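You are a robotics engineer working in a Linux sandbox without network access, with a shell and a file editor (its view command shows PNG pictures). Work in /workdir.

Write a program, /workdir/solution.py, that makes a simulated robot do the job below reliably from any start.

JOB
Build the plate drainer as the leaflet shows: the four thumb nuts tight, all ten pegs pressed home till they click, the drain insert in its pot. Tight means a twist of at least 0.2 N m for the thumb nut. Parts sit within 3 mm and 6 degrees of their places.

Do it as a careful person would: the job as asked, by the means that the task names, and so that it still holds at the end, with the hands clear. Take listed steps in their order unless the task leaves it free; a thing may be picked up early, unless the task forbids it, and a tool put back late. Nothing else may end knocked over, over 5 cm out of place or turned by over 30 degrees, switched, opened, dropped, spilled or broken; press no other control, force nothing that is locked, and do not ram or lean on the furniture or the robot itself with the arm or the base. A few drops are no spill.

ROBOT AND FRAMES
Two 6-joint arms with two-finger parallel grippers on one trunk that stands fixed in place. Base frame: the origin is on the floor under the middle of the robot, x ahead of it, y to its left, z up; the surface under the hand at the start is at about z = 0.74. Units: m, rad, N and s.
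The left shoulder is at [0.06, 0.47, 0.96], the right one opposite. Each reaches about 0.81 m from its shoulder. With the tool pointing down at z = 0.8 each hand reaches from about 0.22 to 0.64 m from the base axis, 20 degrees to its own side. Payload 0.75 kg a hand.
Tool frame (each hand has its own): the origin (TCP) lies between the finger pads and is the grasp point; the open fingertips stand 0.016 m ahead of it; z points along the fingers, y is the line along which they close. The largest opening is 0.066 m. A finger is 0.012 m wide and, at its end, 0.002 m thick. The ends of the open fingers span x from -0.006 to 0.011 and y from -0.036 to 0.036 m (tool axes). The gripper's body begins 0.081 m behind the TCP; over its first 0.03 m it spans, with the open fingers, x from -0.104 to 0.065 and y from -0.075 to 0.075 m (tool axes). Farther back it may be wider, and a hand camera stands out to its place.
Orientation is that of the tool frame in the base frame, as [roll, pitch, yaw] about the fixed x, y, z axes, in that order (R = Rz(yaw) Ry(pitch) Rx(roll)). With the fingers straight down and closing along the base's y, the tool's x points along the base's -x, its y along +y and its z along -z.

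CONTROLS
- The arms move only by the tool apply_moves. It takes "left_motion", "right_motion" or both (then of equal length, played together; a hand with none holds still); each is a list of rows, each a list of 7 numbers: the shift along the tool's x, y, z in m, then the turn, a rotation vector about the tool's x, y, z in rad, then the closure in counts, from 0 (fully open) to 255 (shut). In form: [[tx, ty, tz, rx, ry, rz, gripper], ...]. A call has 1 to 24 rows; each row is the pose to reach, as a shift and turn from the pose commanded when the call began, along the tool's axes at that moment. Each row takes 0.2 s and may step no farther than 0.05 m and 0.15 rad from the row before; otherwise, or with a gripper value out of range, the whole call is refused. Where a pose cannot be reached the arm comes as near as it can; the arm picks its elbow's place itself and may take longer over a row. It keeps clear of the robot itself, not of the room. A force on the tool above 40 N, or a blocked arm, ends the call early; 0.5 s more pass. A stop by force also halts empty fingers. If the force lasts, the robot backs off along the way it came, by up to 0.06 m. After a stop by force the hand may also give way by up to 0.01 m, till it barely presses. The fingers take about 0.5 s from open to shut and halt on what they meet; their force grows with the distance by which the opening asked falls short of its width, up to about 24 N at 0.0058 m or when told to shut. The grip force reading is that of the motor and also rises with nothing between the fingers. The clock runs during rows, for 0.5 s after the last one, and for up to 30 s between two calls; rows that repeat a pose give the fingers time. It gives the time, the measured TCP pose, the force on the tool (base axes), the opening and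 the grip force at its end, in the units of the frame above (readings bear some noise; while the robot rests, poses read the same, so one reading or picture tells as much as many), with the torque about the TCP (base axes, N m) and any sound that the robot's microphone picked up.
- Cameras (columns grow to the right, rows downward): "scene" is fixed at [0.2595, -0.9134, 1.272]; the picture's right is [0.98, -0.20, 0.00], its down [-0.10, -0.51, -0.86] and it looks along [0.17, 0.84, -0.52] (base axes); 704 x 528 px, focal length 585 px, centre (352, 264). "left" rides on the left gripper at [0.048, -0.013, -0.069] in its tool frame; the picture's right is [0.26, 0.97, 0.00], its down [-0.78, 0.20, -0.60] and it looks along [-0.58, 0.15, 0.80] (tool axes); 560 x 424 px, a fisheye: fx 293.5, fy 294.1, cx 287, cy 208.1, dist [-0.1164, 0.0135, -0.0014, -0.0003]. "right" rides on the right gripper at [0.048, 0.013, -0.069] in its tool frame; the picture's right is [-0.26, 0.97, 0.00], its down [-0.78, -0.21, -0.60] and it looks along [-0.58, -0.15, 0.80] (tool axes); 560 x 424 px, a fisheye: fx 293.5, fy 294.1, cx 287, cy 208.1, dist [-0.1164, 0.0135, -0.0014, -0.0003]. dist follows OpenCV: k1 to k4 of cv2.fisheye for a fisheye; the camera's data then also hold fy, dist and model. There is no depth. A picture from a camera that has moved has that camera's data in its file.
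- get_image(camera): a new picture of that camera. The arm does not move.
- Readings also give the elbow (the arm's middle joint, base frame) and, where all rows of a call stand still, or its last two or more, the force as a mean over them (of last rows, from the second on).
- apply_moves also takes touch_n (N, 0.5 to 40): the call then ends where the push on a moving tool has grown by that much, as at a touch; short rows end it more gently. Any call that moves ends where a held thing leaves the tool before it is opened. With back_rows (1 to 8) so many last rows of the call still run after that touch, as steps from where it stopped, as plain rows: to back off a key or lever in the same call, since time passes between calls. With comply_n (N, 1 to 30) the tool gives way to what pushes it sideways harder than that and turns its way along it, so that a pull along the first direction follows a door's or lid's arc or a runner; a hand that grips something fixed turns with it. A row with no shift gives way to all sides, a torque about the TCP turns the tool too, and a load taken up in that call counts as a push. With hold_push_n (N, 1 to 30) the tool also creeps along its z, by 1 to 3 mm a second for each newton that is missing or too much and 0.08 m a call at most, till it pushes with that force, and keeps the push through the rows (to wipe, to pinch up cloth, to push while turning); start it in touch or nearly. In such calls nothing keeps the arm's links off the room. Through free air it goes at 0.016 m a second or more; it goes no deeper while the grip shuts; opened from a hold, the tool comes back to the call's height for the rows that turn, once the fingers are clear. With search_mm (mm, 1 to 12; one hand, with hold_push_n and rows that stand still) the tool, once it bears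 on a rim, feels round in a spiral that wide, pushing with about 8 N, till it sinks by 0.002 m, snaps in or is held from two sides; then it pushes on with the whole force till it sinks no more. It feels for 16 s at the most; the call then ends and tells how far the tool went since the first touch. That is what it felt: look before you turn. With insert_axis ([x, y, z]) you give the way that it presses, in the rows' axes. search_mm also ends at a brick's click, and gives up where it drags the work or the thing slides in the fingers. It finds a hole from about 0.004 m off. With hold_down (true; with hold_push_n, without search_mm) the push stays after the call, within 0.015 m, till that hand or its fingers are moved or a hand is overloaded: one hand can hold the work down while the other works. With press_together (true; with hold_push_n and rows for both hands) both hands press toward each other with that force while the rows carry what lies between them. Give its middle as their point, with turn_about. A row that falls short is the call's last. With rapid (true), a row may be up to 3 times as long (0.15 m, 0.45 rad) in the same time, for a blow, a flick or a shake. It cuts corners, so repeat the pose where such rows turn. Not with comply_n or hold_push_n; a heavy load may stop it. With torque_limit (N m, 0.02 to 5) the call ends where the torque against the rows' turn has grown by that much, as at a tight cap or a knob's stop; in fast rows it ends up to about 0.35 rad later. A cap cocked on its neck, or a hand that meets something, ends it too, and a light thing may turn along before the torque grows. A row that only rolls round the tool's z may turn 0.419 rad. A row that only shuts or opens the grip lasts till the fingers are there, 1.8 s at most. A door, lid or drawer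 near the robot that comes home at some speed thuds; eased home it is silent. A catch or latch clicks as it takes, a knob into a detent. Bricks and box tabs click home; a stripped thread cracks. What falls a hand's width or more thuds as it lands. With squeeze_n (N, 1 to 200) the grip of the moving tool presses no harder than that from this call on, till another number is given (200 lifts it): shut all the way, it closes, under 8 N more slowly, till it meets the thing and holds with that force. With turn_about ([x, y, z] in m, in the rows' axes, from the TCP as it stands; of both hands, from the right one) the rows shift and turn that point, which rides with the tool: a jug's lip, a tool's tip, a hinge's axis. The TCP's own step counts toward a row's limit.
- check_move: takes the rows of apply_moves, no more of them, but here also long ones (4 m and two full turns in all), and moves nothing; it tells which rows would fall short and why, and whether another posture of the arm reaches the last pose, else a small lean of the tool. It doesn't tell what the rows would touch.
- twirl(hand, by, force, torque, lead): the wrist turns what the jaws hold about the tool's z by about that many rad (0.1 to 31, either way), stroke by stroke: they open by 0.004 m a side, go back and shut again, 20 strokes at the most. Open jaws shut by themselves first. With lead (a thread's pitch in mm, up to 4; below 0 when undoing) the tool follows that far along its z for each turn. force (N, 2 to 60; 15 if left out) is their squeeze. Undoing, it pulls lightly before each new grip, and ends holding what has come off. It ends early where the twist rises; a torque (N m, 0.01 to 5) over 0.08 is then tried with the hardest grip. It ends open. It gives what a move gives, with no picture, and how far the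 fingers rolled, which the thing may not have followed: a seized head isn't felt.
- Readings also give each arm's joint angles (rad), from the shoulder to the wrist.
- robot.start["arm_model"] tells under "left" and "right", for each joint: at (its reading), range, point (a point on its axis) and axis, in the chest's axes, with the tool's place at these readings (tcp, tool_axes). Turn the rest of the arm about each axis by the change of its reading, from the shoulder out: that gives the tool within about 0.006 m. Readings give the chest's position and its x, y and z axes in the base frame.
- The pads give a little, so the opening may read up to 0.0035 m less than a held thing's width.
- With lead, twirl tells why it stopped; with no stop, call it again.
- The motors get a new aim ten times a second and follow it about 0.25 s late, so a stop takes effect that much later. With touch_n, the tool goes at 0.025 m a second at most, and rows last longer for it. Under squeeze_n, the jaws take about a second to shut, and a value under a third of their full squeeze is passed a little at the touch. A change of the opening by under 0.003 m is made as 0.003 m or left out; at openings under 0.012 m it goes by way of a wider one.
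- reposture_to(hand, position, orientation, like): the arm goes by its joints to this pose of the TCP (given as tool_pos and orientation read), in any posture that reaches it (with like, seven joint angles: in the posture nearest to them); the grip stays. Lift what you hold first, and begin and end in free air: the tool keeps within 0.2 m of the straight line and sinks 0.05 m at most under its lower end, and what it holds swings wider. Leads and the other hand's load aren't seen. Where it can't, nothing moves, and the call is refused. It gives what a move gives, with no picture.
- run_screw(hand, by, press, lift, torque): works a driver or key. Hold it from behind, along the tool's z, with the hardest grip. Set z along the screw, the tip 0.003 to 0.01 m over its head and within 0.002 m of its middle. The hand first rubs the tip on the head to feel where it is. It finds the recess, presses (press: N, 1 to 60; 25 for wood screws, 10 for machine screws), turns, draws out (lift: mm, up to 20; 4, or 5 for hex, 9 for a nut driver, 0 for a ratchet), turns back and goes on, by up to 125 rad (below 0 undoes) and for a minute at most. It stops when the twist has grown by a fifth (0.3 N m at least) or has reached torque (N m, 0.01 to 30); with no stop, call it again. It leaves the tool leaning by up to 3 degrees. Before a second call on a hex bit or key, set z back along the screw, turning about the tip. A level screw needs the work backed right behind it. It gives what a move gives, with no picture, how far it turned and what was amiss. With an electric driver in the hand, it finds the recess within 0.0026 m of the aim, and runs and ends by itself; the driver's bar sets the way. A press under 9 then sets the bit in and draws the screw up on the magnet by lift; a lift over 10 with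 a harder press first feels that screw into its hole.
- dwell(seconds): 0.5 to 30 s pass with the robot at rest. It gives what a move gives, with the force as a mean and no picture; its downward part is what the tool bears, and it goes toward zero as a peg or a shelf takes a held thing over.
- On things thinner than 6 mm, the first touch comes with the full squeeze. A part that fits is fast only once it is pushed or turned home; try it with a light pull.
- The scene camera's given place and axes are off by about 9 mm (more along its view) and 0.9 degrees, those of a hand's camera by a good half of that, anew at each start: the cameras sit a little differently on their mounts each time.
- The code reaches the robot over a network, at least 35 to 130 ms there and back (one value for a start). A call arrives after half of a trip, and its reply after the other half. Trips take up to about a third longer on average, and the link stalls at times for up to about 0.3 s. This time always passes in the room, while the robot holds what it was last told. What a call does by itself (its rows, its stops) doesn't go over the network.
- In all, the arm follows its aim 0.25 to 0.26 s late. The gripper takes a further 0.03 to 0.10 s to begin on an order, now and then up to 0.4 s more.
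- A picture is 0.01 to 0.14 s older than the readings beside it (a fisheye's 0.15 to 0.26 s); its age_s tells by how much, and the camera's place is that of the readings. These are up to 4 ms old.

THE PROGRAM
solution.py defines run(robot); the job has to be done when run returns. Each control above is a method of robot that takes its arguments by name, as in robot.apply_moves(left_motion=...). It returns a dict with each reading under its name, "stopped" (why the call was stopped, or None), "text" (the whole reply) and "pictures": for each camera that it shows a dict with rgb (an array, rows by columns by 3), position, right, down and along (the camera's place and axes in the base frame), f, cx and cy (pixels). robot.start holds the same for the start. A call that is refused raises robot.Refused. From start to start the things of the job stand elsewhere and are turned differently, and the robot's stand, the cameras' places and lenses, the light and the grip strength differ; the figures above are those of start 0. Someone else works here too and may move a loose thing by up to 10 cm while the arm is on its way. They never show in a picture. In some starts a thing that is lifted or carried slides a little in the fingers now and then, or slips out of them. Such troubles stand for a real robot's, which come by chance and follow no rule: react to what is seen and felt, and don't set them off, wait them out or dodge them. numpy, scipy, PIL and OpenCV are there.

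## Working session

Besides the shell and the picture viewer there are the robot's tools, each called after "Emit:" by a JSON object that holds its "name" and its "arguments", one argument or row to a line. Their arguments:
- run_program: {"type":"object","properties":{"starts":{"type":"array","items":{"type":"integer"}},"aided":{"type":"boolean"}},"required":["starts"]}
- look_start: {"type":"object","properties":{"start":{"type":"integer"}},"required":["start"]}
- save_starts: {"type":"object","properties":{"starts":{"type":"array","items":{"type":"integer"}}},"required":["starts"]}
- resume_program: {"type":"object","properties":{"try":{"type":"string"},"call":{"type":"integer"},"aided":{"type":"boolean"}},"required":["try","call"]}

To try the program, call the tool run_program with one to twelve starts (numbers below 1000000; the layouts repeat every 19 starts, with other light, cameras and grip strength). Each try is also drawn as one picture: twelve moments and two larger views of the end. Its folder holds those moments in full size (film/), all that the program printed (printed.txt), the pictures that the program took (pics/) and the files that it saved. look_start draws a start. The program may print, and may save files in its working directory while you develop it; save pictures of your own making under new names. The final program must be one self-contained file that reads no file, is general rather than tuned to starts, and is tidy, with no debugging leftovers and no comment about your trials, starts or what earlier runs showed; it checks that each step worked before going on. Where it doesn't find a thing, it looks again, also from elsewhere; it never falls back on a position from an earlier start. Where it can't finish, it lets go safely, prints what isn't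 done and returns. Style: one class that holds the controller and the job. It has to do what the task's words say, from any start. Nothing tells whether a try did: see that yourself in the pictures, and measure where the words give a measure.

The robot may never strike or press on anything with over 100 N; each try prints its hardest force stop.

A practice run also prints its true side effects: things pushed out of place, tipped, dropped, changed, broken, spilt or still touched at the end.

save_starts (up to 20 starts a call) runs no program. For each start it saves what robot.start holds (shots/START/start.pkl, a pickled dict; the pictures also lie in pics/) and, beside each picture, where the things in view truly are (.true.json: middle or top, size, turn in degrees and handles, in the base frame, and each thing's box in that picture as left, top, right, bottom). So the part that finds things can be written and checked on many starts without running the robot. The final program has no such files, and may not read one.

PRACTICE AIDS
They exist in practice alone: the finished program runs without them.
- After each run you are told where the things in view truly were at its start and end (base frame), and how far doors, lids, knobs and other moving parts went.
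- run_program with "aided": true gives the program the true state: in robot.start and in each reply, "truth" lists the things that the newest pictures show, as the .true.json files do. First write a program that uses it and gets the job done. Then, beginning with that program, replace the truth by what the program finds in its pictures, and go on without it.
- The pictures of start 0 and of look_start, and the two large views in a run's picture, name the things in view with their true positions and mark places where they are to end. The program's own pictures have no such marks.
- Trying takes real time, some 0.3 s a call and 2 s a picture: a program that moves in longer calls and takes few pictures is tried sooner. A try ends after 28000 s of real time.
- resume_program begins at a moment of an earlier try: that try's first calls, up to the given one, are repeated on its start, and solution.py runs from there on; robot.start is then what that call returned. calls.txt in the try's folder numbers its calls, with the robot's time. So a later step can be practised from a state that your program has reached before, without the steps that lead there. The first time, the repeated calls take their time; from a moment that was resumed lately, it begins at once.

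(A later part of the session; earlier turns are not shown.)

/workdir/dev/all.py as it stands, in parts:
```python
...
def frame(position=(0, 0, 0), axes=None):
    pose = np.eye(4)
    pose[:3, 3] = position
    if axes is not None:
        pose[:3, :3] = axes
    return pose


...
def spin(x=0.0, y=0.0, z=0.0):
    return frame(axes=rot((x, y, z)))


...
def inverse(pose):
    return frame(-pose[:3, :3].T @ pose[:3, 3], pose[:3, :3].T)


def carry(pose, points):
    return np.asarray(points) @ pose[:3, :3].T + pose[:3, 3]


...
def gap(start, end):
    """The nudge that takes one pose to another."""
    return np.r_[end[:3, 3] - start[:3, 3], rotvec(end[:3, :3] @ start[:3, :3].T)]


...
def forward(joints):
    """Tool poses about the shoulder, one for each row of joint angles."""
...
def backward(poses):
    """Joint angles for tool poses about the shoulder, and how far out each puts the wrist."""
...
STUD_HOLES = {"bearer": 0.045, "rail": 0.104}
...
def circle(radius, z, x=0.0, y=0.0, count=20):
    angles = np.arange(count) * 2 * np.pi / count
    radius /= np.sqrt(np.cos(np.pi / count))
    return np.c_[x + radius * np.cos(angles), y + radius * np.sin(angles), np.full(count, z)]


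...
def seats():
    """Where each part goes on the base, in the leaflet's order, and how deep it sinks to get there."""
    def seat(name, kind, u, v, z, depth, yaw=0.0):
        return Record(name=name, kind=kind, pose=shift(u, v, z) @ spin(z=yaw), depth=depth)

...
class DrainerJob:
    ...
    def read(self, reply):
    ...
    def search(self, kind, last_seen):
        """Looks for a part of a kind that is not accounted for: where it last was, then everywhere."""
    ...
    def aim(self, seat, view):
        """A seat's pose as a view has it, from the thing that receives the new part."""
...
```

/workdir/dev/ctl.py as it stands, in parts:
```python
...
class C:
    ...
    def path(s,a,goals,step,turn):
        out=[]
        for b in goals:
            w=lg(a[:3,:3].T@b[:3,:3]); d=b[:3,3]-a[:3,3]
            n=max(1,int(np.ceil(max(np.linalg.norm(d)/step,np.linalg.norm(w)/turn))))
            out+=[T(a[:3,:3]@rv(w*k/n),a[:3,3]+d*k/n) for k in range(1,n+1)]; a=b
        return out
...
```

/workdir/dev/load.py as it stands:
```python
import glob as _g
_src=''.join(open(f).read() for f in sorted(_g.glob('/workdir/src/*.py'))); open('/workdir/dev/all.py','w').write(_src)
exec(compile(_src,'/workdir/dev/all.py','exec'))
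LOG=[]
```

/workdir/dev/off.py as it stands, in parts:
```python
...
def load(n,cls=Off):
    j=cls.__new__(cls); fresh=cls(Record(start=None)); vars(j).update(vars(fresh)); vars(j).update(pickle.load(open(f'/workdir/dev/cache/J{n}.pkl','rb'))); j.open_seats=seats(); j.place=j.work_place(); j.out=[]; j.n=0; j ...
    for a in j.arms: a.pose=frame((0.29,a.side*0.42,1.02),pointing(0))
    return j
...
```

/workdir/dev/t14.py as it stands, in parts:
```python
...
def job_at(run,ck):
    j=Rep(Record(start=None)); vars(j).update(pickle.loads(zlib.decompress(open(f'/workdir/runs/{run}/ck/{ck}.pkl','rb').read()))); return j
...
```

```bash
cd /workdir && dev/lg 046_start59 '#227 ' 50 170 | grep -v -e sight_ -e line_up; cat > dev/t19.py <<'E'
import re,glob,sys
for d in sorted(glob.glob('/workdir/runs/04[4-9]*')+glob.glob('/workdir/runs/039*')+glob.glob('/workdir/runs/05*')):
    try: L=open(d+'/log.txt').read().split('\n')
    except: continue
    out=[];aim=None
    for i,l in enumerate(L):
        m=re.search(r'- aim .* = \(([-\d.]+),([-\d.]+),([-\d.]+)\)',l)
        if m: aim=[float(x) for x in m.groups()]
        m=re.search(r'> pick (rail|bearer).* (left|right) a(\S+)',l)
        if m: g=m[2][0]+m[3]
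        m=re.search(r'> enter (\w+) (\w+ (?:rail)) \(([-\d.]+),([-\d.]+),([-\d.]+)\)l(\d+) (\S+) (\S+)',l)
        if m:
            k=i+1
            while '< enter' not in L[k]: k+=1
            p=[x for x in L[i:k] if re.match(r' *#\d',x)][-1]; q=re.search(r'\(([-\d.]+),([-\d.]+),([-\d.]+)\)',p)
            dep=26 if 'rail' in m[2] else 42
            out.append('%s%s%s(%.1f,%.1f) in%.1f'%(m[2][0],g,'+' if 'True' in L[k] else '-',float(q[1])-aim[0],float(q[2])-aim[1],float(m[5])+dep-float(q[3])))
    print(d[-11:],' | '.join(out[:24]))
E
python3 dev/t19.py
```

```text
#227 336.6 L7 (389.6,15.3,819.9) s0.527 q0.77 F[8,-11,-4] Tz0.07 w27.7 e(-1.8,-0.5,0.3) 002000
- aim far rail = (426.6,14.0,771.0)l0 [1 fits s0.77 n103 d(0.0,0.3,-0.0) r(0.8,1.1,1.1)]
#229 338.4 L5 (424.7,18.4,815.7) s0.547 q0.82 F[-9,10,0] Tz0.01 w27.7 e(-1.7,1.3,-1.2) 220022
> enter left far rail (426.4,17.1,782.9)l14 0 -0.0014
#230 339.4 L2 (425.5,16.7,816.1) s0.546 q0.82 F[3,-4,-1] Tz0.04 w27.7
#231 340.3 L2 (427.2,15.7,816.4) s0.547 q0.82 F[6,-6,0] Tz-0.04 w27.7
#232 341.3 L2 (425.8,14.9,816.5) s0.547 q0.81 F[3,-5,-1] Tz-0.05 w27.7
#233 342.3 L2 (426.3,15.3,816.5) s0.547 q0.81 F[3,-3,-3] Tz-0.02 w27.7
#234 343.7 L4 (424.9,17.4,808.7) s0.547 q0.81 F[-1,2,7] Tz-0.00 w27.7
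#235 344.9 L3 (425.4,17.0,816.2) s0.548 q0.81 F[-1,0,-5] Tz-0.03 w27.7
#236 346.9 L7 (391.6,18.2,819.8) s0.526 q0.78 F[8,-11,-3] Tz0.08 w27.7 e(0.2,1.0,-0.1) 002000
- aim far rail = (426.5,13.6,770.7)l0 [1 fits s0.75 n103 d(-0.1,-0.3,-0.3) r(1.0,0.8,-1.4)]
#238 348.7 L5 (425.8,17.1,813.6) s0.548 q0.81 F[-9,11,1] Tz0.00 w27.7 e(-0.5,0.1,-3.1) 220222
> enter left far rail (426.3,17.0,782.7)l14 -0.0022 0
#239 349.6 L2 (426.9,19.7,814.3) s0.549 q0.81 F[0,-1,-1] Tz-0.00 w27.7
#240 351.1 L4 (426.1,20.6,808.6) s0.549 q0.81 F[4,-4,11] Tz-0.01 w27.7
#241 352.2 L3 (428.4,17.7,818.2) s0.549 q0.81 F[6,-6,-4] Tz-0.02 w27.7
#242 354.2 L7 (390.0,17.0,820.1) s0.526 q0.77 F[10,-11,-3] Tz0.06 w27.7 e(-1.3,-0.1,0.4) 002000
- aim far rail = (426.5,13.6,770.9)l0 [1 fits s0.73 n105 d(0.1,-0.0,-0.1) r(1.3,0.6,0.4)]
#244 356.0 L5 (426.3,17.9,813.7) s0.551 q0.80 F[-10,10,-1] Tz-0.02 w27.7 e(-0.0,1.8,-3.0) 220222
> enter left far rail (426.4,16.2,782.6)l13 0.0022 0
#245 357.0 L2 (428.3,11.6,814.5) s0.552 q0.80 F[5,-5,-1] Tz0.01 w27.7
#246 358.0 L2 (427.5,11.0,814.4) s0.552 q0.79 F[4,-4,-2] Tz-0.00 w27.7
#247 359.4 L4 (426.2,14.6,803.3) s0.551 q0.79 F[-6,7,3] Tz0.04 w27.7
> lodge left far rail (426.4,16.2,782.6)l13
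> sink left (426.4,16.2,782.6)l13
#248 360.8 L4 (426.6,14.2,790.9) s0.551 q0.81 F[2,-3,2] Tz-0.02 w27.7 e(0.4,-0.5,1.6) 221002
#249 362.2 L4 (426.9,14.3,781.9) s0.551 q0.81 F[-7,9,5] Tz-0.03 w27.7 e(0.3,0.2,1.2) 120002
#250 363.5 L1 (427.0,13.3,781.8) s0.551 q0.81 F[6,-7,-1] Tz-0.06 w39.8
#251 365.3 L6 (428.1,17.3,828.2) s0.551 q0.79 F[2,-1,-5] Tz-0.00 w39.8 e(1.0,0.4,1.8) 200220
> check rail@(426.5,13.7,771.7) l0 far rail
- aim far rail = (426.6,12.9,771.0)l0 [1 fits s0.83 n159 d(0.0,-0.8,0.1) r(0.2,1.3,-0.5)]
- standing left rail@(426.5,13.7,771.7) l0 far rail = 0.0005421 
> bring_base 
CHECKPOINT 252 t 365 wall 770
> install near rail
> pick rail@(495.4,359.3,758.8) l0 left a0.00 r0.0 o46 c0.1
#253 370.3 L20 (498.0,360.0,813.8) s0.454 q-0.50 F[8,-3,-3] Tz-0.04 w65.7 e(-1.3,-0.2,2.1) 202200
#255 371.6 L3 (498.7,361.1,800.3) s0.454 q-0.50 F[-7,1,2] Tz0.03 w45.7 e(-1.0,0.8,-0.4) 220101
#256 373.0 L4 (498.8,361.1,770.1) s0.451 q-0.50 F[3,-1,4] Tz-0.06 w45.7 e(-0.9,0.8,-0.6) 022101
039_start38 fl-0.26-(0.0,-1.5) in-0.7 | fl-0.26+(-1.2,0.2) in6.0 | nl0.00-(0.5,-3.4) in-1.3 | nl0.00+(-1.4,-1.5) in5.8
039_start40 
039_start41 fl-0.26+(-0.4,-1.7) in5.1 | nl0.00+(-0.2,-2.3) in3.4
039_start42 fl-0.26-(1.4,-3.8) in-0.7 | fl-0.26+(0.3,-1.5) in6.6 | nl0.00+(0.2,-2.0) in6.2
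044_start39 fl-0.26-(0.2,-2.2) in-1.2 | fl-0.26-(1.3,-2.4) in-1.7 | fl-0.26-(0.0,-1.4) in-1.8 | fl-0.26-(0.8,-3.6) in-1.9 | fl-0.26-(1.7,-2.5) in-1.2 | fl-0.26-(0.4,-3.1) in-1.2 | fl-0.26-(0.6,-2.1) in-1.1 | fl-0.26-(-0.3,-1.9) in-1.3 | fl-0.26-(1.5,-3.8) in-1.3 | fl-0.26-(1.4,-1.3) in-1.4 | fl-0.26-(-0.5,-3.8) in-1.6 | fl-0.26-(-0.2,-0.2) in-1.7 | fl-0.26-(1.2,-4.0) in-1.4 | fl-0.26-(0.4,-2.2) in-1.2 | fl-0.26-(0.2,-1.4) in-0.9 | fl-0.26-(1.0,-1.2) in-1.6 | fl-0.26-(0.8,-1.3) in-1.2 | fl-0.26-(0.2,-2.3) in-1.3 | fl-0.26-(0.9,-1.0) in-1.4 | fl-0.26-(0.0,-2.0) in-1.0 | fl-0.26-(0.9,-1.4) in-1.3 | fl-0.26-(0.1,-0.6) in-1.3 | fl-0.26-(1.0,-3.1) in-1.8 | fl-0.26-(1.1,0.0) in-1.4
044_start43 fl-0.26-(1.6,22.7) in-1.1 | fl-0.26+(-1.2,24.3) in4.2 | nl0.00+(-1.4,-2.4) in4.4
044_start46 fl-0.26+(-0.9,1.2) in7.6 | nl0.00+(-0.5,0.0) in5.8
044_start49 fl-0.26+(-1.1,24.9) in5.3 | nl0.00-(-0.1,-3.6) in-2.2 | nl0.00-(-0.5,-3.7) in-0.8 | nl0.00-(-0.6,-2.9) in-1.0 | nl0.00-(0.4,-4.5) in-0.6 | nl0.00-(0.6,-2.8) in-0.8 | nl0.00-(-0.3,-4.6) in-0.7 | nl0.00-(0.6,-3.4) in-0.7 | nl0.00+(-0.3,-1.0) in3.6
045_start39 
046_start52 fl-0.26-(0.7,-1.1) in-0.9 | fl-0.26-(-0.3,2.1) in0.1 | fl-0.26-(1.1,1.6) in-0.2 | fl-0.26+(0.3,0.2) in4.4 | nl0.00+(0.1,-2.6) in3.2
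046_start54 fl-0.26-(0.2,-0.2) in-1.8 | fl-0.26-(-0.4,2.3) in1.7 | fl-0.26+(-1.3,2.0) in3.4 | nl0.00+(-0.4,-1.9) in4.2
046_start55 fl0.00+(-1.3,-2.9) in3.6 | fl0.00+(-0.9,-2.9) in5.2 | nl0.00+(-1.1,-3.5) in3.9
046_start59 fl-0.26-(0.2,-1.2) in-1.4 | fl-0.26-(0.4,2.9) in0.0 | fl-0.26-(-1.3,3.9) in-0.1 | fl-0.26-(-1.0,1.7) in0.0 | fl-0.26-(0.9,3.8) in0.0 | fl-0.26-(-0.5,3.0) in0.2 | fl-0.26-(-0.6,2.8) in0.1 | fl-0.26-(-0.2,3.9) in-0.4 | fl-0.26-(-0.5,1.0) in0.3 | fl-0.26-(0.8,2.4) in-0.3 | fl-0.26-(-1.7,3.4) in0.2 | fl-0.26-(-0.4,7.0) in0.1 | fl-0.26+(-0.3,1.0) in5.3 | nl0.00-(-0.9,-3.8) in-1.0 | nl0.00+(-0.3,-1.8) in4.5
```

```bash
cd /workdir && ./py dev/ov.py 046_start59 152 161 -z 3 -s 0.55
```

```text
(no output)
```

View /workdir/v/s.png

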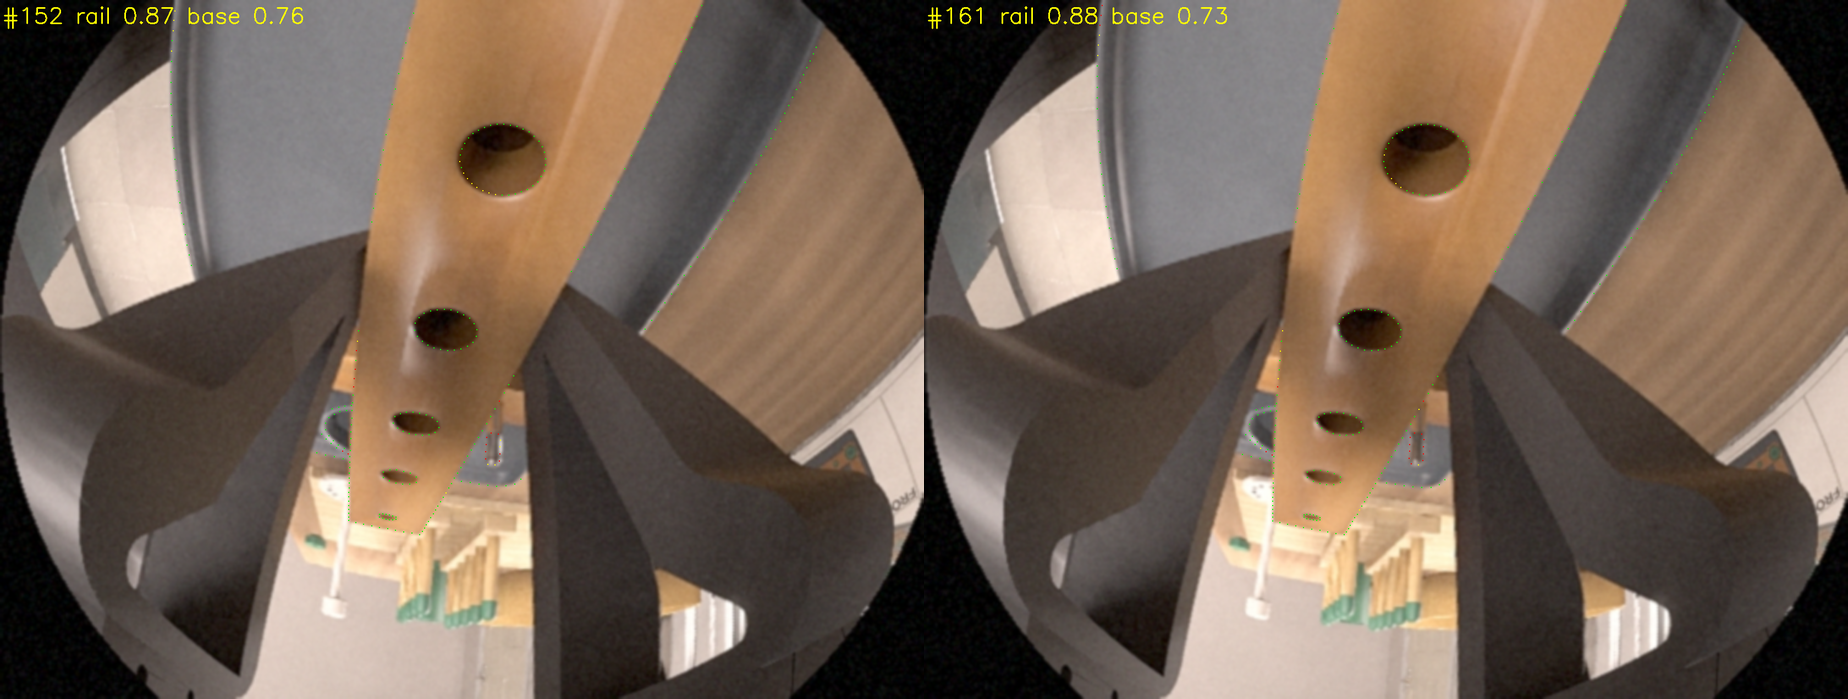

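```bash
cd /workdir && cat > dev/t25.py <<'E'
exec(open('/workdir/dev/t14.py').read().split("if __name__")[0])
import re
for d in sorted(glob.glob('/workdir/runs/04[4-9]*')+glob.glob('/workdir/runs/039*')+glob.glob('/workdir/runs/05*')):
    run=os.path.basename(d)
    if run.startswith('045') or not os.path.exists(d+'/ck'): continue
    L=open(d+'/log.txt').read().split('\n'); D=pickle.load(open(d+'/looks.pkl','rb')); by={l['n']:l for l in D['looks']}; calls={c[0]:c for c in D['calls']}
    j=job_at(run,min(int(f[:-4]) for f in os.listdir(d+'/ck'))); S_={s.name:s for s in seats()}; out=[]
    for i,l in enumerate(L):
        m=re.search(r'look #(\d+)',l)
        if m: lk=by[int(m[1])]
        m=re.search(r'> enter (\w+) (\w+ rail) ',l)
        if m:
            k=i+1
            while '< enter' not in L[k]: k+=1
            n=int(re.match(r' *#(\d+)',[x for x in L[i:k] if re.match(r' *#\d',x)][-1])[1]); r=calls[n][3]; arm=j.arms[m[1]=='right']; h=arm.name
            P=frame(r[h+'_tool_pos'],Rotation.from_euler('xyz',r[h+'_orientation']).as_matrix()); T=arm.root@forward(backward(inverse(arm.shoulder)@P)[0][0]+arm.offsets)[0]
            fb=max([f for f in lk['fits'] if f['kind']=='base'],key=lambda f:f['score']); fr=max([f for f in lk['fits'] if f['kind']=='rail'],key=lambda f:f['score'])
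            goal=fb['pose']@S_[m[2]].pose; rel=inverse(goal)@T@fr['pose']
            ends=carry(rel,np.array([[.104,0,-.009],[-.104,0,-.009]])); ends=ends[np.argsort(ends[:,0])]
            out.append('%s%s al%.1f ac%.1f,%.1f z%.1f,%.1f'%(m[2][0],'+' if 'True' in L[k] else '-',1000*ends[:,0].mean(),*(1000*ends[:,1]),*(1000*(ends[:,2]-.017))))
    print(run); print('   '+'\n   '.join(' | '.join(out[a:a+4]) for a in range(0,min(len(out),28),4)))
E
./py dev/t25.py
```

```text
039_start38
   f- al0.5 ac0.5,0.3 z0.7,0.7 | f+ al-1.4 ac-1.0,-1.1 z-5.0,-7.0 | n- al0.5 ac0.7,0.9 z1.0,1.6 | n+ al-1.4 ac-1.4,-1.4 z-5.8,-5.8
039_start41
   f+ al-1.4 ac-0.2,-0.3 z-4.1,-6.0 | n+ al-1.0 ac0.2,-0.1 z-3.0,-3.8
039_start42
   f- al0.2 ac1.0,1.1 z1.6,-0.0 | f+ al-2.4 ac-0.2,0.0 z-4.9,-8.2 | n+ al-1.7 ac-0.3,0.1 z-4.7,-7.5
044_start39
   f- al-0.1 ac0.4,0.0 z1.4,1.1 | f- al0.2 ac1.7,1.1 z1.8,1.6 | f- al-0.8 ac0.2,-0.1 z2.4,1.2 | f- al1.4 ac1.1,0.8 z1.6,2.2
   f- al0.3 ac2.3,1.5 z1.2,1.2 | f- al0.9 ac0.9,0.3 z1.2,1.2 | f- al-0.1 ac1.1,0.3 z1.2,0.9 | f- al-0.3 ac-0.1,-0.6 z1.6,1.0
   f- al1.9 ac1.6,1.8 z0.3,2.5 | f- al-0.7 ac1.4,1.4 z1.2,1.5 | f- al1.9 ac-0.4,-0.5 z1.1,2.1 | f- al-1.9 ac-0.4,-0.4 z2.8,0.8
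   f- al2.1 ac1.4,1.3 z0.2,2.6 | f- al0.1 ac0.4,0.2 z1.9,0.5 | f- al-0.1 ac0.5,-0.1 z1.4,0.5 | f- al-0.4 ac1.4,0.4 z2.0,1.2
   f- al-0.2 ac1.2,0.4 z1.3,1.1 | f- al0.9 ac0.5,0.4 z0.3,2.3 | f- al-0.4 ac0.7,0.9 z0.9,2.0 | f- al0.6 ac0.3,-0.5 z1.0,1.1
   f- al0.0 ac0.7,0.7 z1.3,1.4 | f- al-0.8 ac0.0,-0.3 z1.6,1.0 | f- al1.8 ac1.2,1.2 z1.1,2.5 | f- al-1.4 ac1.1,0.8 z1.9,0.9
   f- al0.7 ac-0.3,-0.3 z1.0,1.2 | f- al-1.7 ac-1.3,-1.2 z2.3,0.2 | f- al2.2 ac2.2,2.0 z0.3,2.3 | f- al0.2 ac0.5,1.3 z1.3,1.4
044_start43
   f- al-0.1 ac1.4,1.4 z1.1,1.0 | f+ al-1.5 ac-1.2,-1.4 z-4.1,-4.3 | n+ al-2.0 ac-0.6,-1.3 z-4.2,-4.6
044_start46
   f+ al-1.5 ac-0.3,-0.2 z-6.6,-8.7 | n+ al-1.8 ac-0.5,0.8 z-5.9,-5.8
044_start49
   f+ al-2.0 ac-1.0,-0.9 z-4.4,-6.7 | n- al0.1 ac-0.0,0.3 z2.7,1.7 | n- al0.1 ac-0.3,-0.2 z1.6,0.0 | n- al-0.9 ac-0.8,-0.0 z2.0,0.2
   n- al1.0 ac0.3,1.2 z0.1,1.1 | n- al-0.9 ac0.6,1.1 z0.9,0.6 | n- al0.9 ac0.1,-0.2 z0.9,0.6 | n- al-0.4 ac1.0,0.6 z0.6,0.8
   n+ al-3.1 ac-0.1,-0.5 z-1.9,-5.1
046_start52
   f- al0.3 ac1.4,0.5 z0.7,1.2 | f- al-3.3 ac0.5,-1.1 z2.8,-0.7 | f- al-2.6 ac1.7,0.9 z1.5,0.5 | f+ al-1.4 ac0.3,0.1 z-2.6,-4.0
   n+ al-1.4 ac0.4,0.0 z-3.0,-3.4
046_start54
   f- al0.1 ac0.9,0.9 z1.6,1.9 | f- al-2.4 ac0.2,-0.1 z-0.3,-0.3 | f+ al-2.0 ac-0.6,-0.9 z-2.8,-4.0 | n+ al-0.9 ac0.3,-0.2 z-4.1,-4.4
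046_start55
   f+ al-1.1 ac-1.0,-1.6 z-3.1,-4.1 | f+ al-1.1 ac-0.9,-1.2 z-4.5,-6.0 | n+ al-0.8 ac-1.0,-1.2 z-3.5,-4.3
046_start59
   f- al0.5 ac1.1,0.0 z1.8,1.0 | f- al-3.5 ac0.8,0.6 z1.3,1.8 | f- al-4.7 ac-1.1,-0.8 z2.7,0.3 | f- al-2.4 ac-0.6,-1.0 z1.8,1.5
   f- al-4.5 ac1.0,1.6 z2.1,1.9 | f- al-3.7 ac0.8,-1.0 z2.0,1.0 | f- al-3.4 ac-0.6,0.0 z0.9,1.8 | f- al-4.7 ac0.3,-0.6 z2.9,0.4
   f- al-1.6 ac-0.1,-0.5 z1.0,2.3 | f- al-3.0 ac1.0,1.2 z1.5,1.7 | f- al-4.1 ac-1.2,-1.9 z2.6,0.6 | f- al-7.9 ac-0.1,-0.7 z3.7,-0.2
   f+ al-1.8 ac-0.1,0.2 z-3.4,-4.1 | n- al0.4 ac-1.0,0.0 z1.0,1.0 | n+ al-1.5 ac0.2,-0.1 z-3.6,-3.9
```

```bash
cd /workdir && cat > dev/t25.py <<'E'
exec(open('/workdir/dev/t14.py').read().split("if __name__")[0])
import re
import matplotlib; matplotlib.use('Agg')
E
cat > dev/t25.py <<'E'
exec(open('/workdir/dev/t14.py').read().split("if __name__")[0])
import re
K=sys.argv[1]; R=[]
for d in sorted(glob.glob('/workdir/runs/04[4-9]*')+glob.glob('/workdir/runs/039*')+glob.glob('/workdir/runs/05*')):
    run=os.path.basename(d)
    if run.startswith('045') or not os.path.exists(d+'/ck'): continue
    L=open(d+'/log.txt').read().split('\n'); D=pickle.load(open(d+'/looks.pkl','rb')); by={l['n']:l for l in D['looks']}; calls={c[0]:c for c in D['calls']}
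    j=job_at(run,min(int(f[:-4]) for f in os.listdir(d+'/ck'))); S_={s.name:s for s in seats()}; out=[]
    for i,l in enumerate(L):
        m=re.search(r'look #(\d+)',l)
        if m: lk=by[int(m[1])]
        m=re.search(r'> enter (\w+) (\w+ %s) '%K,l)
        if m:
            k=i+1
            while '< enter' not in L[k]: k+=1
            n=int(re.match(r' *#(\d+)',[x for x in L[i:k] if re.match(r' *#\d',x)][-1])[1]); arm=j.arms[m[1]=='right']; h=arm.name; seat=S_[m[2]]
            def T(n):
                r=calls[n][3]; P=frame(r[h+'_tool_pos'],Rotation.from_euler('xyz',r[h+'_orientation']).as_matrix()); return arm.root@forward(backward(inverse(arm.shoulder)@P)[0][0]+arm.offsets)[0]
            fb=max([f for f in lk['fits'] if f['kind']=='base'],key=lambda f:f['score']); fr=max([f for f in lk['fits'] if f['kind']==K],key=lambda f:f['score'])
            goal=fb['pose']@seat.pose
            if goal[:3,0]@T(n)[:3,0]<0: goal=goal@spin(z=np.pi)
            hh=.009 if K=='rail' else .008; s=STUD_HOLES[K]
            def E(n):
                e=carry(inverse(goal)@T(n)@fr['pose'],np.array([[s,0,-hh],[-s,0,-hh]])); return (e[np.argsort(e[:,0])]-[0,0,seat.depth-hh])*1000
            a,b=E(n-1),E(n); ok='True' in L[k]
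            w=(a[:,2].mean()-1.2)/(a[:,2].mean()-b[:,2].mean()) if ok else 1; e=a+w*(b-a)
            out.append('%s%s%s al%.1f ac%.1f,%.1f z%.1f'%(h[0],m[2][0],'+' if ok else '-',e[:,0].mean(),*e[:,1],b[:,2].mean())); R.append((run,ok,e[:,0].mean(),*e[:,1]))
    print(run[4:],' | '.join(out[:14]))
im=np.full((500,900,3),255,np.uint8); cv2.line(im,(600,0),(600,500),(0,0,0)); cv2.line(im,(0,250),(900,250),(0,0,0))
for run,ok,al,a,b in R:
    if '39' in run[4:]: continue
    x=int(600-70*al); c=(0,160,0) if ok else (0,0,255); cv2.line(im,(x,int(250-70*a)),(x,int(250-70*b)),c,3); cv2.circle(im,(x,int(250-70*a)),4,c,-1)
cv2.imwrite('/workdir/v/s_%s.png'%K,im)
E
./py dev/t25.py rail; ./py dev/t25.py bearer
```

```text
start38 lf- al-0.5 ac-0.3,-0.5 z0.7 | lf+ al-0.4 ac-0.4,-0.4 z-6.0 | ln- al-0.5 ac-0.9,-0.7 z1.3 | ln+ al-0.0 ac-0.0,-0.2 z-5.8
start41 lf+ al0.0 ac-0.9,-0.7 z-5.1 | ln+ al-0.3 ac-0.3,-0.4 z-3.4
start42 lf- al-0.2 ac-1.1,-1.0 z0.8 | lf+ al0.6 ac-1.0,-0.5 z-6.6 | ln+ al-0.3 ac-1.1,-0.6 z-6.1
start39 lf- al0.1 ac-0.0,-0.4 z1.2 | lf- al-0.2 ac-1.1,-1.7 z1.7 | lf- al0.8 ac0.1,-0.2 z1.8 | lf- al-1.4 ac-0.8,-1.1 z1.9 | lf- al-0.3 ac-1.5,-2.3 z1.2 | lf- al-0.9 ac-0.3,-0.9 z1.2 | lf- al0.1 ac-0.3,-1.1 z1.1 | lf- al0.3 ac0.6,0.1 z1.3 | lf- al-1.9 ac-1.8,-1.6 z1.4 | lf- al0.7 ac-1.4,-1.4 z1.3 | lf- al-1.9 ac0.5,0.4 z1.6 | lf- al1.9 ac0.4,0.4 z1.8 | lf- al-2.1 ac-1.3,-1.4 z1.4 | lf- al-0.1 ac-0.2,-0.4 z1.2
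start43 lf- al0.1 ac-1.4,-1.4 z1.0 | lf+ al0.3 ac-0.2,-0.3 z-4.2 | ln+ al-0.2 ac0.1,-0.6 z-4.4
start46 lf+ al-0.2 ac-0.3,-0.6 z-7.6 | ln+ al-0.2 ac-1.6,-0.3 z-5.8
start49 lf+ al0.6 ac-0.3,-0.3 z-5.5 | ln- al-0.1 ac-0.3,0.0 z2.2 | ln- al-0.1 ac0.2,0.3 z0.8 | ln- al0.9 ac0.0,0.8 z1.1 | ln- al-1.0 ac-1.2,-0.3 z0.6 | ln- al0.9 ac-1.1,-0.6 z0.8 | ln- al-0.9 ac0.2,-0.1 z0.7 | ln- al0.4 ac-0.6,-1.0 z0.7 | ln+ al1.5 ac0.3,0.1 z-3.5
start52 lf- al-0.3 ac-0.5,-1.4 z0.9 | lf- al3.3 ac1.1,-0.5 z1.1 | lf- al2.6 ac-0.9,-1.7 z1.0 | lf+ al0.6 ac-1.0,-1.0 z-3.3 | ln+ al0.1 ac-0.7,-0.6 z-3.2
start54 lf- al-0.1 ac-0.9,-0.9 z1.8 | lf- al2.4 ac0.1,-0.2 z-0.3 | lf+ al1.0 ac0.0,-0.4 z-3.4 | ln+ al-0.6 ac-0.3,-0.9 z-4.2
start55 lf+ al-0.1 ac0.6,-0.2 z-3.6 | lf+ al-0.4 ac0.2,-0.1 z-5.2 | ln+ al-0.5 ac0.2,-0.1 z-3.9
start59 lf- al-0.5 ac-0.0,-1.1 z1.4 | lf- al3.5 ac-0.6,-0.8 z1.5 | lf- al4.7 ac0.8,1.1 z1.5 | lf- al2.4 ac1.0,0.6 z1.7 | lf- al4.5 ac-1.6,-1.0 z2.0 | lf- al3.7 ac1.0,-0.8 z1.5 | lf- al3.4 ac-0.0,0.6 z1.3 | lf- al4.7 ac0.6,-0.3 z1.7 | lf- al1.6 ac0.5,0.1 z1.6 | lf- al3.0 ac-1.2,-1.0 z1.6 | lf- al4.1 ac1.9,1.2 z1.6 | lf- al7.9 ac0.7,0.1 z1.8 | lf+ al0.1 ac-0.7,-0.6 z-3.7 | ln- al-0.4 ac-0.0,1.0 z1.0
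start38 rr+ al0.0 ac-0.2,-0.1 z-4.9 | ll+ al0.2 ac0.4,0.4 z-4.3
start41 lr+ al0.0 ac-0.3,-0.9 z-4.7 | ll+ al-0.5 ac-0.0,0.2 z-3.1
start42 rr+ al-0.6 ac-0.4,-0.3 z-4.0 | ll+ al0.4 ac0.3,0.1 z-4.5
start39 rr+ al-0.1 ac-0.3,-0.3 z-2.8 | ll+ al-0.1 ac0.6,0.2 z-3.7
start43 rr+ al0.1 ac-0.1,-0.1 z-4.5 | ll+ al-0.5 ac-0.2,-0.2 z-4.8
start46 rr+ al-0.3 ac0.1,0.5 z-3.1 | ll+ al-1.3 ac0.5,0.4 z-6.3
start49 rr+ al0.1 ac-0.5,-0.1 z-3.3 | ll+ al-0.9 ac0.2,0.3 z-4.7
start52 lr+ al0.1 ac-0.1,-0.3 z-5.0 | ll+ al-0.8 ac0.4,-0.1 z-3.0
start54 rr+ al-0.8 ac-0.1,-0.5 z-6.1 | ll+ al-0.8 ac0.8,0.8 z-4.0
start55 lr+ al-0.1 ac-0.7,-1.1 z-3.6 | ll+ al-0.4 ac0.4,-0.0 z-3.3
start59 rr+ al-0.8 ac-0.3,-0.3 z-6.9 | ll+ al-1.1 ac-0.6,-0.4 z-2.7
```

```bash
cd /workdir && for r in 044_start39 044_start49 046_start52 046_start54 046_start59 044_start46; do echo $r; awk '/install left bearer/{f=1} /install far right nut/{f=0} f' runs/$r/log.txt | grep -e "sight_base" -e "> install" -e "> check" | sed 's/ *- sight_base  = //; s/ *> //; s/\[1 fits//; s/l0//' | cut -c1-75 | awk '{if (n>=3 && $0 !~ /install|check/) {next}; if ($0 ~ /install|check/) n=0; else n++; printf "%s | ", $0} END{print ""}' | cut -c1-900; done; ./py dev/ov.py 044_start39 $(awk '/install far rail/{f=1} f' runs/044_start39/log.txt | grep -o "look #[0-9]*" | sed -n '2,2p' | tr -d 'look #') -z 3 -s 0.7 -c 1
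```

```text
044_start39
install left bearer | (381.7,-15.4,740.4)  s0.85 n99 d(-0.4,-0.1,0.4) r(0.1,-0.5,6.9)] | check bearer@(381.0,126.6,754.4)  left bearer | (381.2,-15.4,740.9)  s0.83 n116 d(-0.5,0.0,0.9) r(2.1,0.3,-0.3)] | install far rail | (382.8,-15.6,740.5)  s0.88 n88 d(1.6,-0.1,0.5) r(-0.8,-0.5,-0.0)] | (381.7,-16.5,740.0)  s0.91 n83 d(-1.1,-0.9,0.0) r(-1.0,-0.0,-0.1)] | (382.0,-16.9,740.0)  s0.91 n84 d(0.3,-0.4,-0.0) r(-1.5,-0.0,6.8)] | 
044_start49
install left bearer | (412.2,-16.8,740.5)  s0.74 n70 d(-0.4,-1.0,0.5) r(-0.3,0.9,8.7)] | check bearer@(412.6,125.2,753.9)  left bearer | (411.8,-15.7,740.6)  s0.84 n117 d(-0.4,1.1,0.6) r(2.2,1.1,-0.7)] | install far rail | (412.5,-16.4,739.8)  s0.69 n113 d(0.7,-0.7,-0.2) r(-0.6,-0.3,-2.4)] | check rail@(457.7,21.4,771.2)  far rail | (412.7,-17.3,739.7)  s0.72 n162 d(0.2,-0.9,-0.3) r(-0.5,-0.8,-0.4)] | install near rail | (412.3,-16.8,739.7)  | (412.0,-16.7,739.3)  s0.74 n98 d(-0.2,0.1,-0.7) r(1.2,0.7,-0.3)] | (412.4,-17.6,740.7)  s0.77 n99 d(0.3,-0.9,0.7) r(0.1,0.1,1.3)] | check rail@(367.2,20.6,771.9)  near rail | (412.6,-15.6,742.3)  s0.66 n209 d(0.4,1.9,2.3) r(4.5,-0.8,-1.1)] | 
046_start52
install left bearer | (412.6,18.7,740.0)  s0.82 n92 d(-0.2,0.1,0.0) r(-0.7,1.2,1.5)] | check bearer@(411.0,160.7,753.9)  left bearer | (412.3,18.3,740.4)  s0.78 n117 d(-0.3,-0.4,0.4) r(-0.3,-0.6,-3.9)] | install far rail | (413.1,18.9,739.8)  s0.76 n98 d(0.8,0.6,-0.2) r(0.5,0.1,2.0)] | (412.6,19.6,739.5)  s0.77 n99 d(-0.5,0.7,-0.5) r(0.3,1.0,0.8)] | (413.1,19.7,739.7)  s0.79 n98 d(0.5,0.1,-0.3) r(-0.4,0.5,-1.1)] | check rail@(457.9,57.8,771.6)  far rail | (413.3,18.8,739.4)  s0.80 n149 d(-0.0,-0.6,-0.6) r(0.3,0.0,-1.7)] | install near rail | (412.4,19.3,740.1)  s0.77 n107 d(-0.8,0.5,0.1) r(1.1,-0.0,2.1)] | check rail@(367.0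,56.9,771.4)  near rail | (412.5,20.9,741.7)  s0.63 n200 d(0.1,1.6,1.7) r(2.6,-0.1,-0.6)] | 
046_start54
install left bearer | (378.3,-17.7,740.7)  s0.79 n80 d(-1.6,-0.5,0.7) r(-1.2,0.6,5.1)] | check bearer@(379.5,124.3,754.0)  left bearer | (378.2,-17.6,740.4)  s0.84 n107 d(-0.1,0.0,0.4) r(-0.2,-0.3,-0.1)] | install far rail | (379.8,-18.6,739.5)  s0.77 n104 d(1.6,-0.9,-0.5) r(-0.8,0.0,1.0)] | (379.2,-18.4,739.9)  s0.63 n103 d(-0.6,0.2,-0.1) r(0.6,0.5,3.7)] | (379.7,-18.2,739.6)  s0.65 n102 d(0.6,0.1,-0.4) r(1.0,0.8,-1.7)] | check rail@(425.0,19.5,771.2)  far rail | (379.1,-18.4,740.3)  s0.69 n149 d(-0.6,-0.2,0.3) r(1.8,1.2,0.3)] | install near rail | (379.0,-17.6,740.3)  s0.92 n100 d(-0.2,0.8,0.3) r(1.0,0.1,-2.1)] | check rail@(334.2,20.8,771.6)  near rail | (378.9,-17.0,741.8)  s0.65 n204 d(-0.0,0.6,1.8) r(1.9,0.0,-3.6)] | 
046_start59
install left bearer | (380.7,-24.2,740.1)  s0.69 n113 d(0.0,0.4,0.1) r(1.2,0.5,2.0)] | check bearer@(380.7,117.8,754.7)  left bearer | (380.2,-24.2,740.9)  s0.73 n141 d(-0.6,-0.0,0.9) r(-0.5,0.3,0.2)] | install far rail | (381.7,-24.5,740.1)  s0.76 n103 d(1.5,-0.3,0.1) r(1.7,0.1,-1.4)] | (381.4,-24.6,740.0)  s0.73 n105 d(-0.3,-0.2,-0.0) r(1.4,0.5,-0.5)] | (381.4,-24.3,740.1)  s0.69 n103 d(0.0,0.3,0.1) r(1.0,0.6,0.1)] | check rail@(426.5,13.7,771.7)  far rail | (381.5,-25.0,740.1)  s0.83 n159 d(0.0,-0.8,0.1) r(0.2,1.3,-0.5)] | install near rail | (381.4,-24.1,740.0)  s0.95 n83 d(-0.0,0.9,-0.0) r(1.3,0.2,1.7)] | (381.8,-24.1,740.2)  s0.94 n100 d(0.3,0.0,0.2) r(1.9,1.0,2.7)] | check rail@(336.7,13.8,771.4)  near rail | (381.6,-23.5,740.4)  s0.85 n162 d(-0.2,0.6,0.4) r(1.0,0.2,-1.6)] | 
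044_start46
install left bearer | (381.8,-30.7,741.1)  s0.70 n72 d(0.2,-0.3,1.1) r(0.6,0.0,1.2)] | check bearer@(381.6,111.3,757.2)  left bearer | (381.7,-30.4,741.6)  s0.66 n113 d(-0.0,0.3,1.6) r(1.1,-0.9,-2.8)] | install far rail | (381.7,-30.1,740.9)  s0.85 n102 d(0.0,0.3,0.9) r(1.6,0.5,1.4)] | check rail@(426.8,7.9,772.0)  far rail | (381.7,-30.5,741.3)  s0.87 n151 d(-0.1,-0.3,1.3) r(1.6,0.8,0.4)] | install near rail | (381.8,-30.8,741.4)  s0.91 n100 d(0.1,-0.3,1.4) r(1.5,-0.5,-0.4)] | check rail@(336.8,7.2,771.7)  near rail | (380.7,-28.3,742.8)  s0.88 n207 d(-1.1,2.5,2.8) r(4.2,-1.3,-2.5)] | 
```

View /workdir/v/s.png

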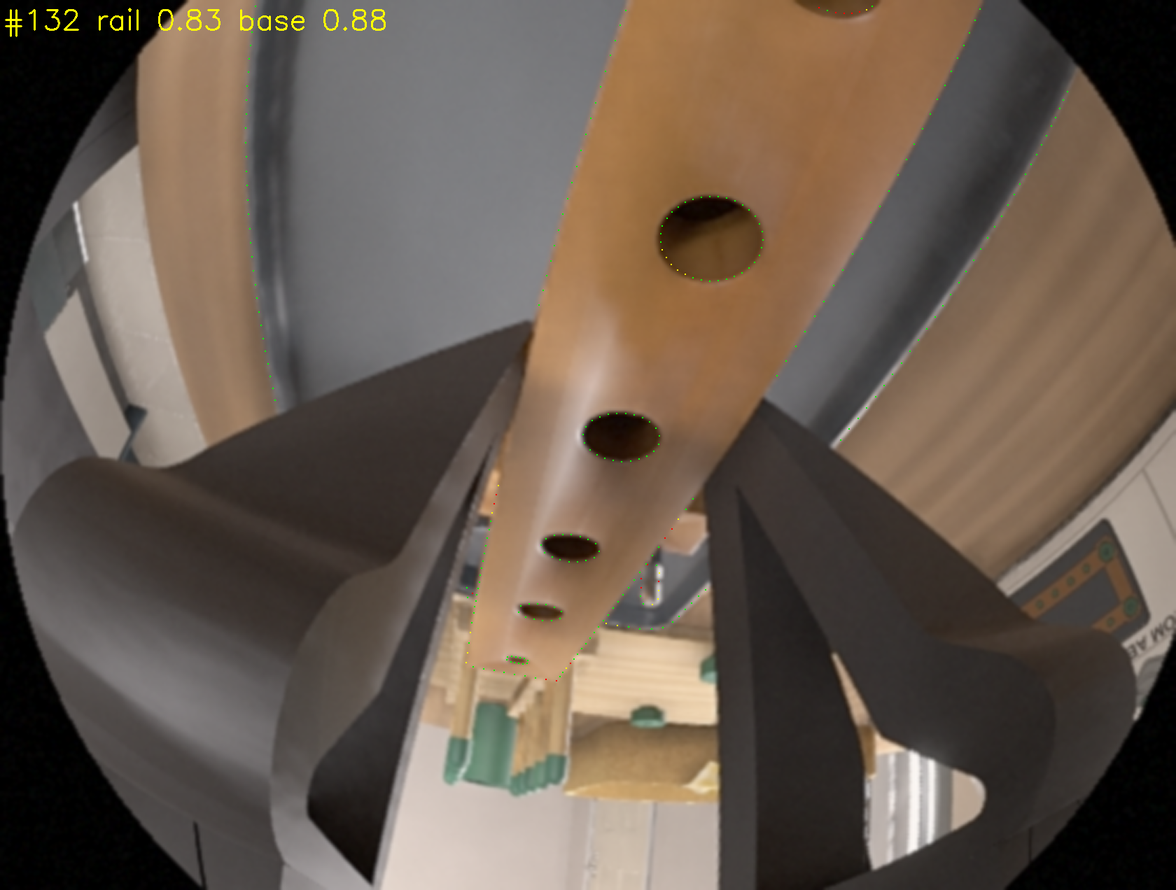

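```bash
cd /workdir && cat > dev/t26.py <<'E'
exec(open('/workdir/dev/t14.py').read().split("if __name__")[0])
for run in sys.argv[1:]:
    d='/workdir/runs/'+run; o=''
    for ck in sorted(int(f[:-4]) for f in os.listdir(d+'/ck'))[1:]:
        j=job_at(run,ck); g=gap(j.place,j.base.pose); o+=' %s(%.0f,%.0f,%.0f)'%(j.open_seats[0].kind[0],1000*g[0],1000*g[1],np.degrees(g[5]))
    print(run,'edge %.0f place'%(1000*j.edge),(1000*j.place[:2,3]).round(),o)
E
./py dev/t26.py 046_start52 046_start54 046_start55 046_start59 044_start46 044_start49; dev/lg 046_start52 'install near right nut' 75 150 | tail -55
```

```text
046_start52 edge 333 place [413.  18.]  b(0,1,0) b(-0,1,1) r(-1,0,0) r(0,1,0) n(-0,3,1) n(-4,4,0) n(-19,-2,-3) n(-17,1,-4) p(-13,15,-7) p(-12,16,-7) p(-13,16,-7) p(-12,16,-7) p(-13,16,-7) p(-13,15,-7) p(-13,16,-7) p(-13,16,-7)
046_start54 edge 282 place [380. -16.]  b(-1,-3,-1) b(-0,-1,-1) r(-2,-2,-0) r(-1,-2,-0) n(-1,-1,-1) n(-3,-2,-1) n(-12,3,-4) n(-9,11,-5)
046_start55 edge 279 place [380.  20.]  b(2,2,0) b(3,3,-0) r(2,2,0) r(2,2,0) n(2,4,0) n(-1,1,-1) n(-9,0,-3) n(-5,8,-3) p(-4,20,-6) p(-4,21,-6) p(-4,22,-6) p(-4,22,-6) p(-4,20,-6) p(-4,20,-6) p(-4,20,-6) p(-3,21,-6) p(-24,36,-4) p(-24,36,-4) p(-24,36,-4) i(-24,36,-4)
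046_start59 edge 282 place [380. -26.]  b(1,2,0) b(1,1,-0) r(0,2,0) r(1,1,-0) n(2,3,0) n(-3,1,-1) n(-21,-6,-4) n(-13,2,-6) p(-11,12,-7) p(-12,13,-7) p(-12,12,-7) p(-12,10,-7) p(-12,11,-7) p(-12,11,-7) p(-11,13,-7) p(-11,10,-7) p(-11,11,-7) p(-12,12,-7) p(-12,12,-7) i(-12,11,-7)
044_start46 edge 273 place [380. -30.]  b(2,-1,-0) b(2,-0,0) r(2,-0,-0) r(2,-0,0) n(1,2,-0) n(-6,-6,-4) n(-11,-9,-5) n(-1,2,0) p(3,3,-1) p(3,3,-1) p(3,2,-1) p(3,2,-1) p(4,1,-1) p(4,1,-1) p(3,3,-1) p(4,2,-1) p(4,2,-1) p(4,2,-1) p(3,2,-1) i(4,1,-1)
044_start49 edge 330 place [410. -16.]  b(3,0,-0) b(3,0,-1) r(2,0,-0) r(3,-1,-0) n(3,0,-0) n(-3,-3,-2) n(-14,-7,-5) n(-13,2,-5) p(-11,12,-7) p(-10,12,-7) p(-10,12,-7) p(-10,11,-7) p(-10,12,-7) p(-10,11,-7) p(-11,12,-7) p(-11,12,-7) p(-11,12,-7) p(-11,12,-7) p(-11,13,-7) i(-11,12,-7)
> lodge right near right nut (362.9,-45.6,799.4)l0
#292 452.6 R10 (364.0,-44.4,804.8) s0.527 q2.84 F[-2,-1,1] Tz0.02 w24.1
> screw nut@(363.6,-44.4,792.0) l0 near right nut
#293 453.9 R1 (364.0,-45.5,804.8) s0.527 q2.85 F[0,0,-1] Tz0.02 w46.1
#294 454.9 R2 (363.9,-45.7,809.6) s0.527 q2.84 F[0,0,-3] Tz0.02 w46.1 e(-0.2,-0.2,-0.1) 100121
#295 458.7 R16 (366.5,-43.9,813.6) s0.528 q-2.84 F[2,2,-3] Tz0.05 w46.1
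- sight_base  = (407.7,19.5,740.1)l0 [1 fits s0.71 n220 d(-0.7,-2.2,0.1) r(0.2,-2.0,2.3)]
- aim near right nut = (363.0,-46.7,787.0)l0 [1 fits s0.71 n220 d(-0.7,-2.2,0.1) r(0.2,-2.0,2.3)]
- standing right nut@(363.6,-44.4,792.0) l0 near right nut = 0.004631 
#297 460.1 R3 (360.8,-47.4,800.5) s0.521 q-2.83 F[1,1,3] Tz-0.02 w46.1 e(0.5,-0.4,0.3) 222102
#298 461.4 R1 (360.8,-48.0,800.2) s0.521 q-2.83 F[1,1,0] Tz-0.02 w25.5
#299 465.6 R16 (360.4,-48.9,799.7) s0.521 q2.84 F[-3,-3,0] Tz-0.07 w25.4
#300 466.9 R1 (360.6,-49.1,799.7) s0.521 q2.85 F[4,6,-1] Tz0.04 w46.4
#301 467.9 R2 (360.6,-49.1,805.4) s0.521 q2.85 F[-1,-1,-4] Tz-0.02 w46.4 e(0.0,0.1,0.7) 100121
#302 471.7 R16 (361.8,-48.5,807.5) s0.522 q-2.85 F[5,6,-3] Tz0.03 w46.4
- sight_base  = (405.9,19.3,740.2)l0 [1 fits s0.72 n224 d(-1.8,-0.2,0.2) r(-0.3,-2.4,-6.7)]
- aim near right nut = (360.7,-46.6,787.1)l0 [1 fits s0.72 n224 d(-1.8,-0.2,0.2) r(-0.3,-2.4,-6.7)]
- standing right nut@(362.6,-46.8,791.6) l0 near right nut = 0.004099 
#304 472.9 R2 (358.5,-47.1,801.3) s0.521 q-2.85 F[1,0,3] Tz-0.05 w46.4 e(0.2,-0.3,1.5) 222201
#305 474.2 R1 (358.6,-47.9,801.1) s0.521 q-2.85 F[1,1,0] Tz0.04 w25.8
#306 478.0 R16 (357.8,-48.7,800.4) s0.520 q2.84 F[-1,0,0] Tz-0.07 w25.8
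#307 479.4 R1 (358.3,-48.7,800.4) s0.520 q2.85 F[4,6,0] Tz0.04 w45.8
#308 480.4 R2 (358.2,-49.3,804.9) s0.520 q2.85 F[-1,0,-4] Tz-0.01 w45.8 e(-0.1,-0.6,-0.5) 100121
#309 484.2 R16 (359.3,-48.0,808.0) s0.521 q-2.84 F[2,1,-4] Tz0.02 w45.8
- sight_base  = (404.2,19.1,740.1)l0 [1 fits s0.71 n224 d(-1.8,-0.1,0.1) r(-0.6,-2.5,-11.5)]
- aim near right nut = (358.2,-46.2,787.0)l0 [1 fits s0.71 n224 d(-1.8,-0.1,0.1) r(-0.6,-2.5,-11.5)]
- standing right nut@(360.6,-46.6,791.2) l0 near right nut = 0.003201 
#311 485.3 R2 (355.3,-46.7,798.7) s0.519 q-2.83 F[1,1,3] Tz0.04 w45.8 e(-0.5,-0.2,-0.3) 222102
#312 486.7 R1 (355.7,-47.5,798.6) s0.519 q-2.83 F[-2,-3,0] Tz0.00 w25.4
#313 490.9 R16 (354.9,-48.0,798.2) s0.519 q2.85 F[-2,-3,0] Tz0.00 w25.3
#314 492.1 R3 (355.2,-48.0,797.7) s0.520 q2.83 F[-12,-10,3] Tz-0.02 w25.3 e(-7.6,1.5,-0.4) 020120
#315 492.9 R1 (357.2,-48.8,798.1) s0.521 q2.83 F[-1,-2,0] Tz-0.02 w46.3
#316 493.9 R2 (357.1,-49.3,802.9) s0.521 q2.83 F[0,0,-4] Tz-0.05 w46.3 e(-0.1,-0.5,-0.2) 100121
#317 497.7 R16 (358.9,-48.1,806.4) s0.522 q-2.84 F[2,2,-5] Tz0.05 w46.3
- sight_base  = (402.2,19.5,740.0)l0 [1 fits s0.73 n217 d(-2.3,0.3,0.0) r(-0.4,-2.4,-12.2)]
- aim near right nut = (355.4,-45.3,786.9)l0 [1 fits s0.73 n217 d(-2.3,0.3,0.0) r(-0.4,-2.4,-12.2)]
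- standing right nut@(358.4,-46.2,790.2) l0 near right nut = 0.001875 
#319 498.9 R2 (353.6,-46.0,799.4) s0.518 q-2.83 F[1,1,3] Tz-0.01 w46.3 e(0.7,-0.4,0.4) 222002
#320 500.2 R1 (353.9,-46.5,799.2) s0.518 q-2.83 F[1,3,1] Tz0.03 w24.0
#321 506.6 R23 (354.7,-46.2,798.6) s0.517 q0.16 F[5,8,0] Tz-0.09 w24.0
#322 511.2 R20 (352.7,-47.6,798.2) s0.517 q2.85 F[-2,-2,1] Tz-0.02 w24.0
#323 512.4 R3 (352.9,-47.6,798.1) s0.519 q2.84 F[-12,-11,4] Tz-0.03 w24.0 e(-7.6,1.7,-0.0) 020120
#324 513.2 R1 (355.3,-47.8,798.5) s0.520 q2.84 F[3,4,-1] Tz-0.05 w46.0
#325 514.2 R2 (355.4,-47.9,803.4) s0.520 q2.84 F[0,0,-4] Tz0.00 w46.0 e(0.1,-0.1,-0.1) 100121
#326 518.0 R16 (356.5,-46.5,807.5) s0.521 q-2.85 F[4,5,-3] Tz0.04 w46.0
- sight_base  = (400.1,18.9,740.3)l0 [1 fits s0.72 n214 d(-2.3,-0.7,0.3) r(-0.1,-2.7,-5.4)]
- aim near right nut = (353.0,-45.7,787.2)l0 [1 fits s0.72 n214 d(-2.3,-0.7,0.3) r(-0.1,-2.7,-5.4)]
- standing right nut@(355.4,-45.3,788.8) l0 near right nut = 0.000913 
#328 519.4 R3 (350.7,-46.1,800.5) s0.517 q-2.83 F[4,6,0] Tz-0.01 w46.0 e(0.4,-0.1,1.3) 212002
#329 520.2 R1 (351.2,-46.5,800.4) s0.517 q-2.83 F[4,6,3] Tz0.02 w25.0
#330 527.8 R23 (351.0,-45.7,800.4) s0.517 q0.16 F[1,2,0] Tz-0.06 w24.2
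#331 532.4 R20 (348.6,-47.8,799.8) s0.516 q2.86 F[1,3,5] Tz-0.03 w24.1
#332 533.6 R3 (348.8,-47.6,799.7) s0.518 q2.85 F[-13,-12,4] Tz0.02 w24.1 e(-7.8,1.3,-0.0) 020120
#333 534.9 R1 (349.7,-48.0,799.5) s0.519 q2.85 F[0,-1,-2] Tz-0.01 w46.1
#334 535.9 R2 (349.2,-48.7,803.9) s0.519 q2.85 F[0,0,-5] Tz0.00 w46.1 e(-0.5,-0.6,-0.6) 100121
```

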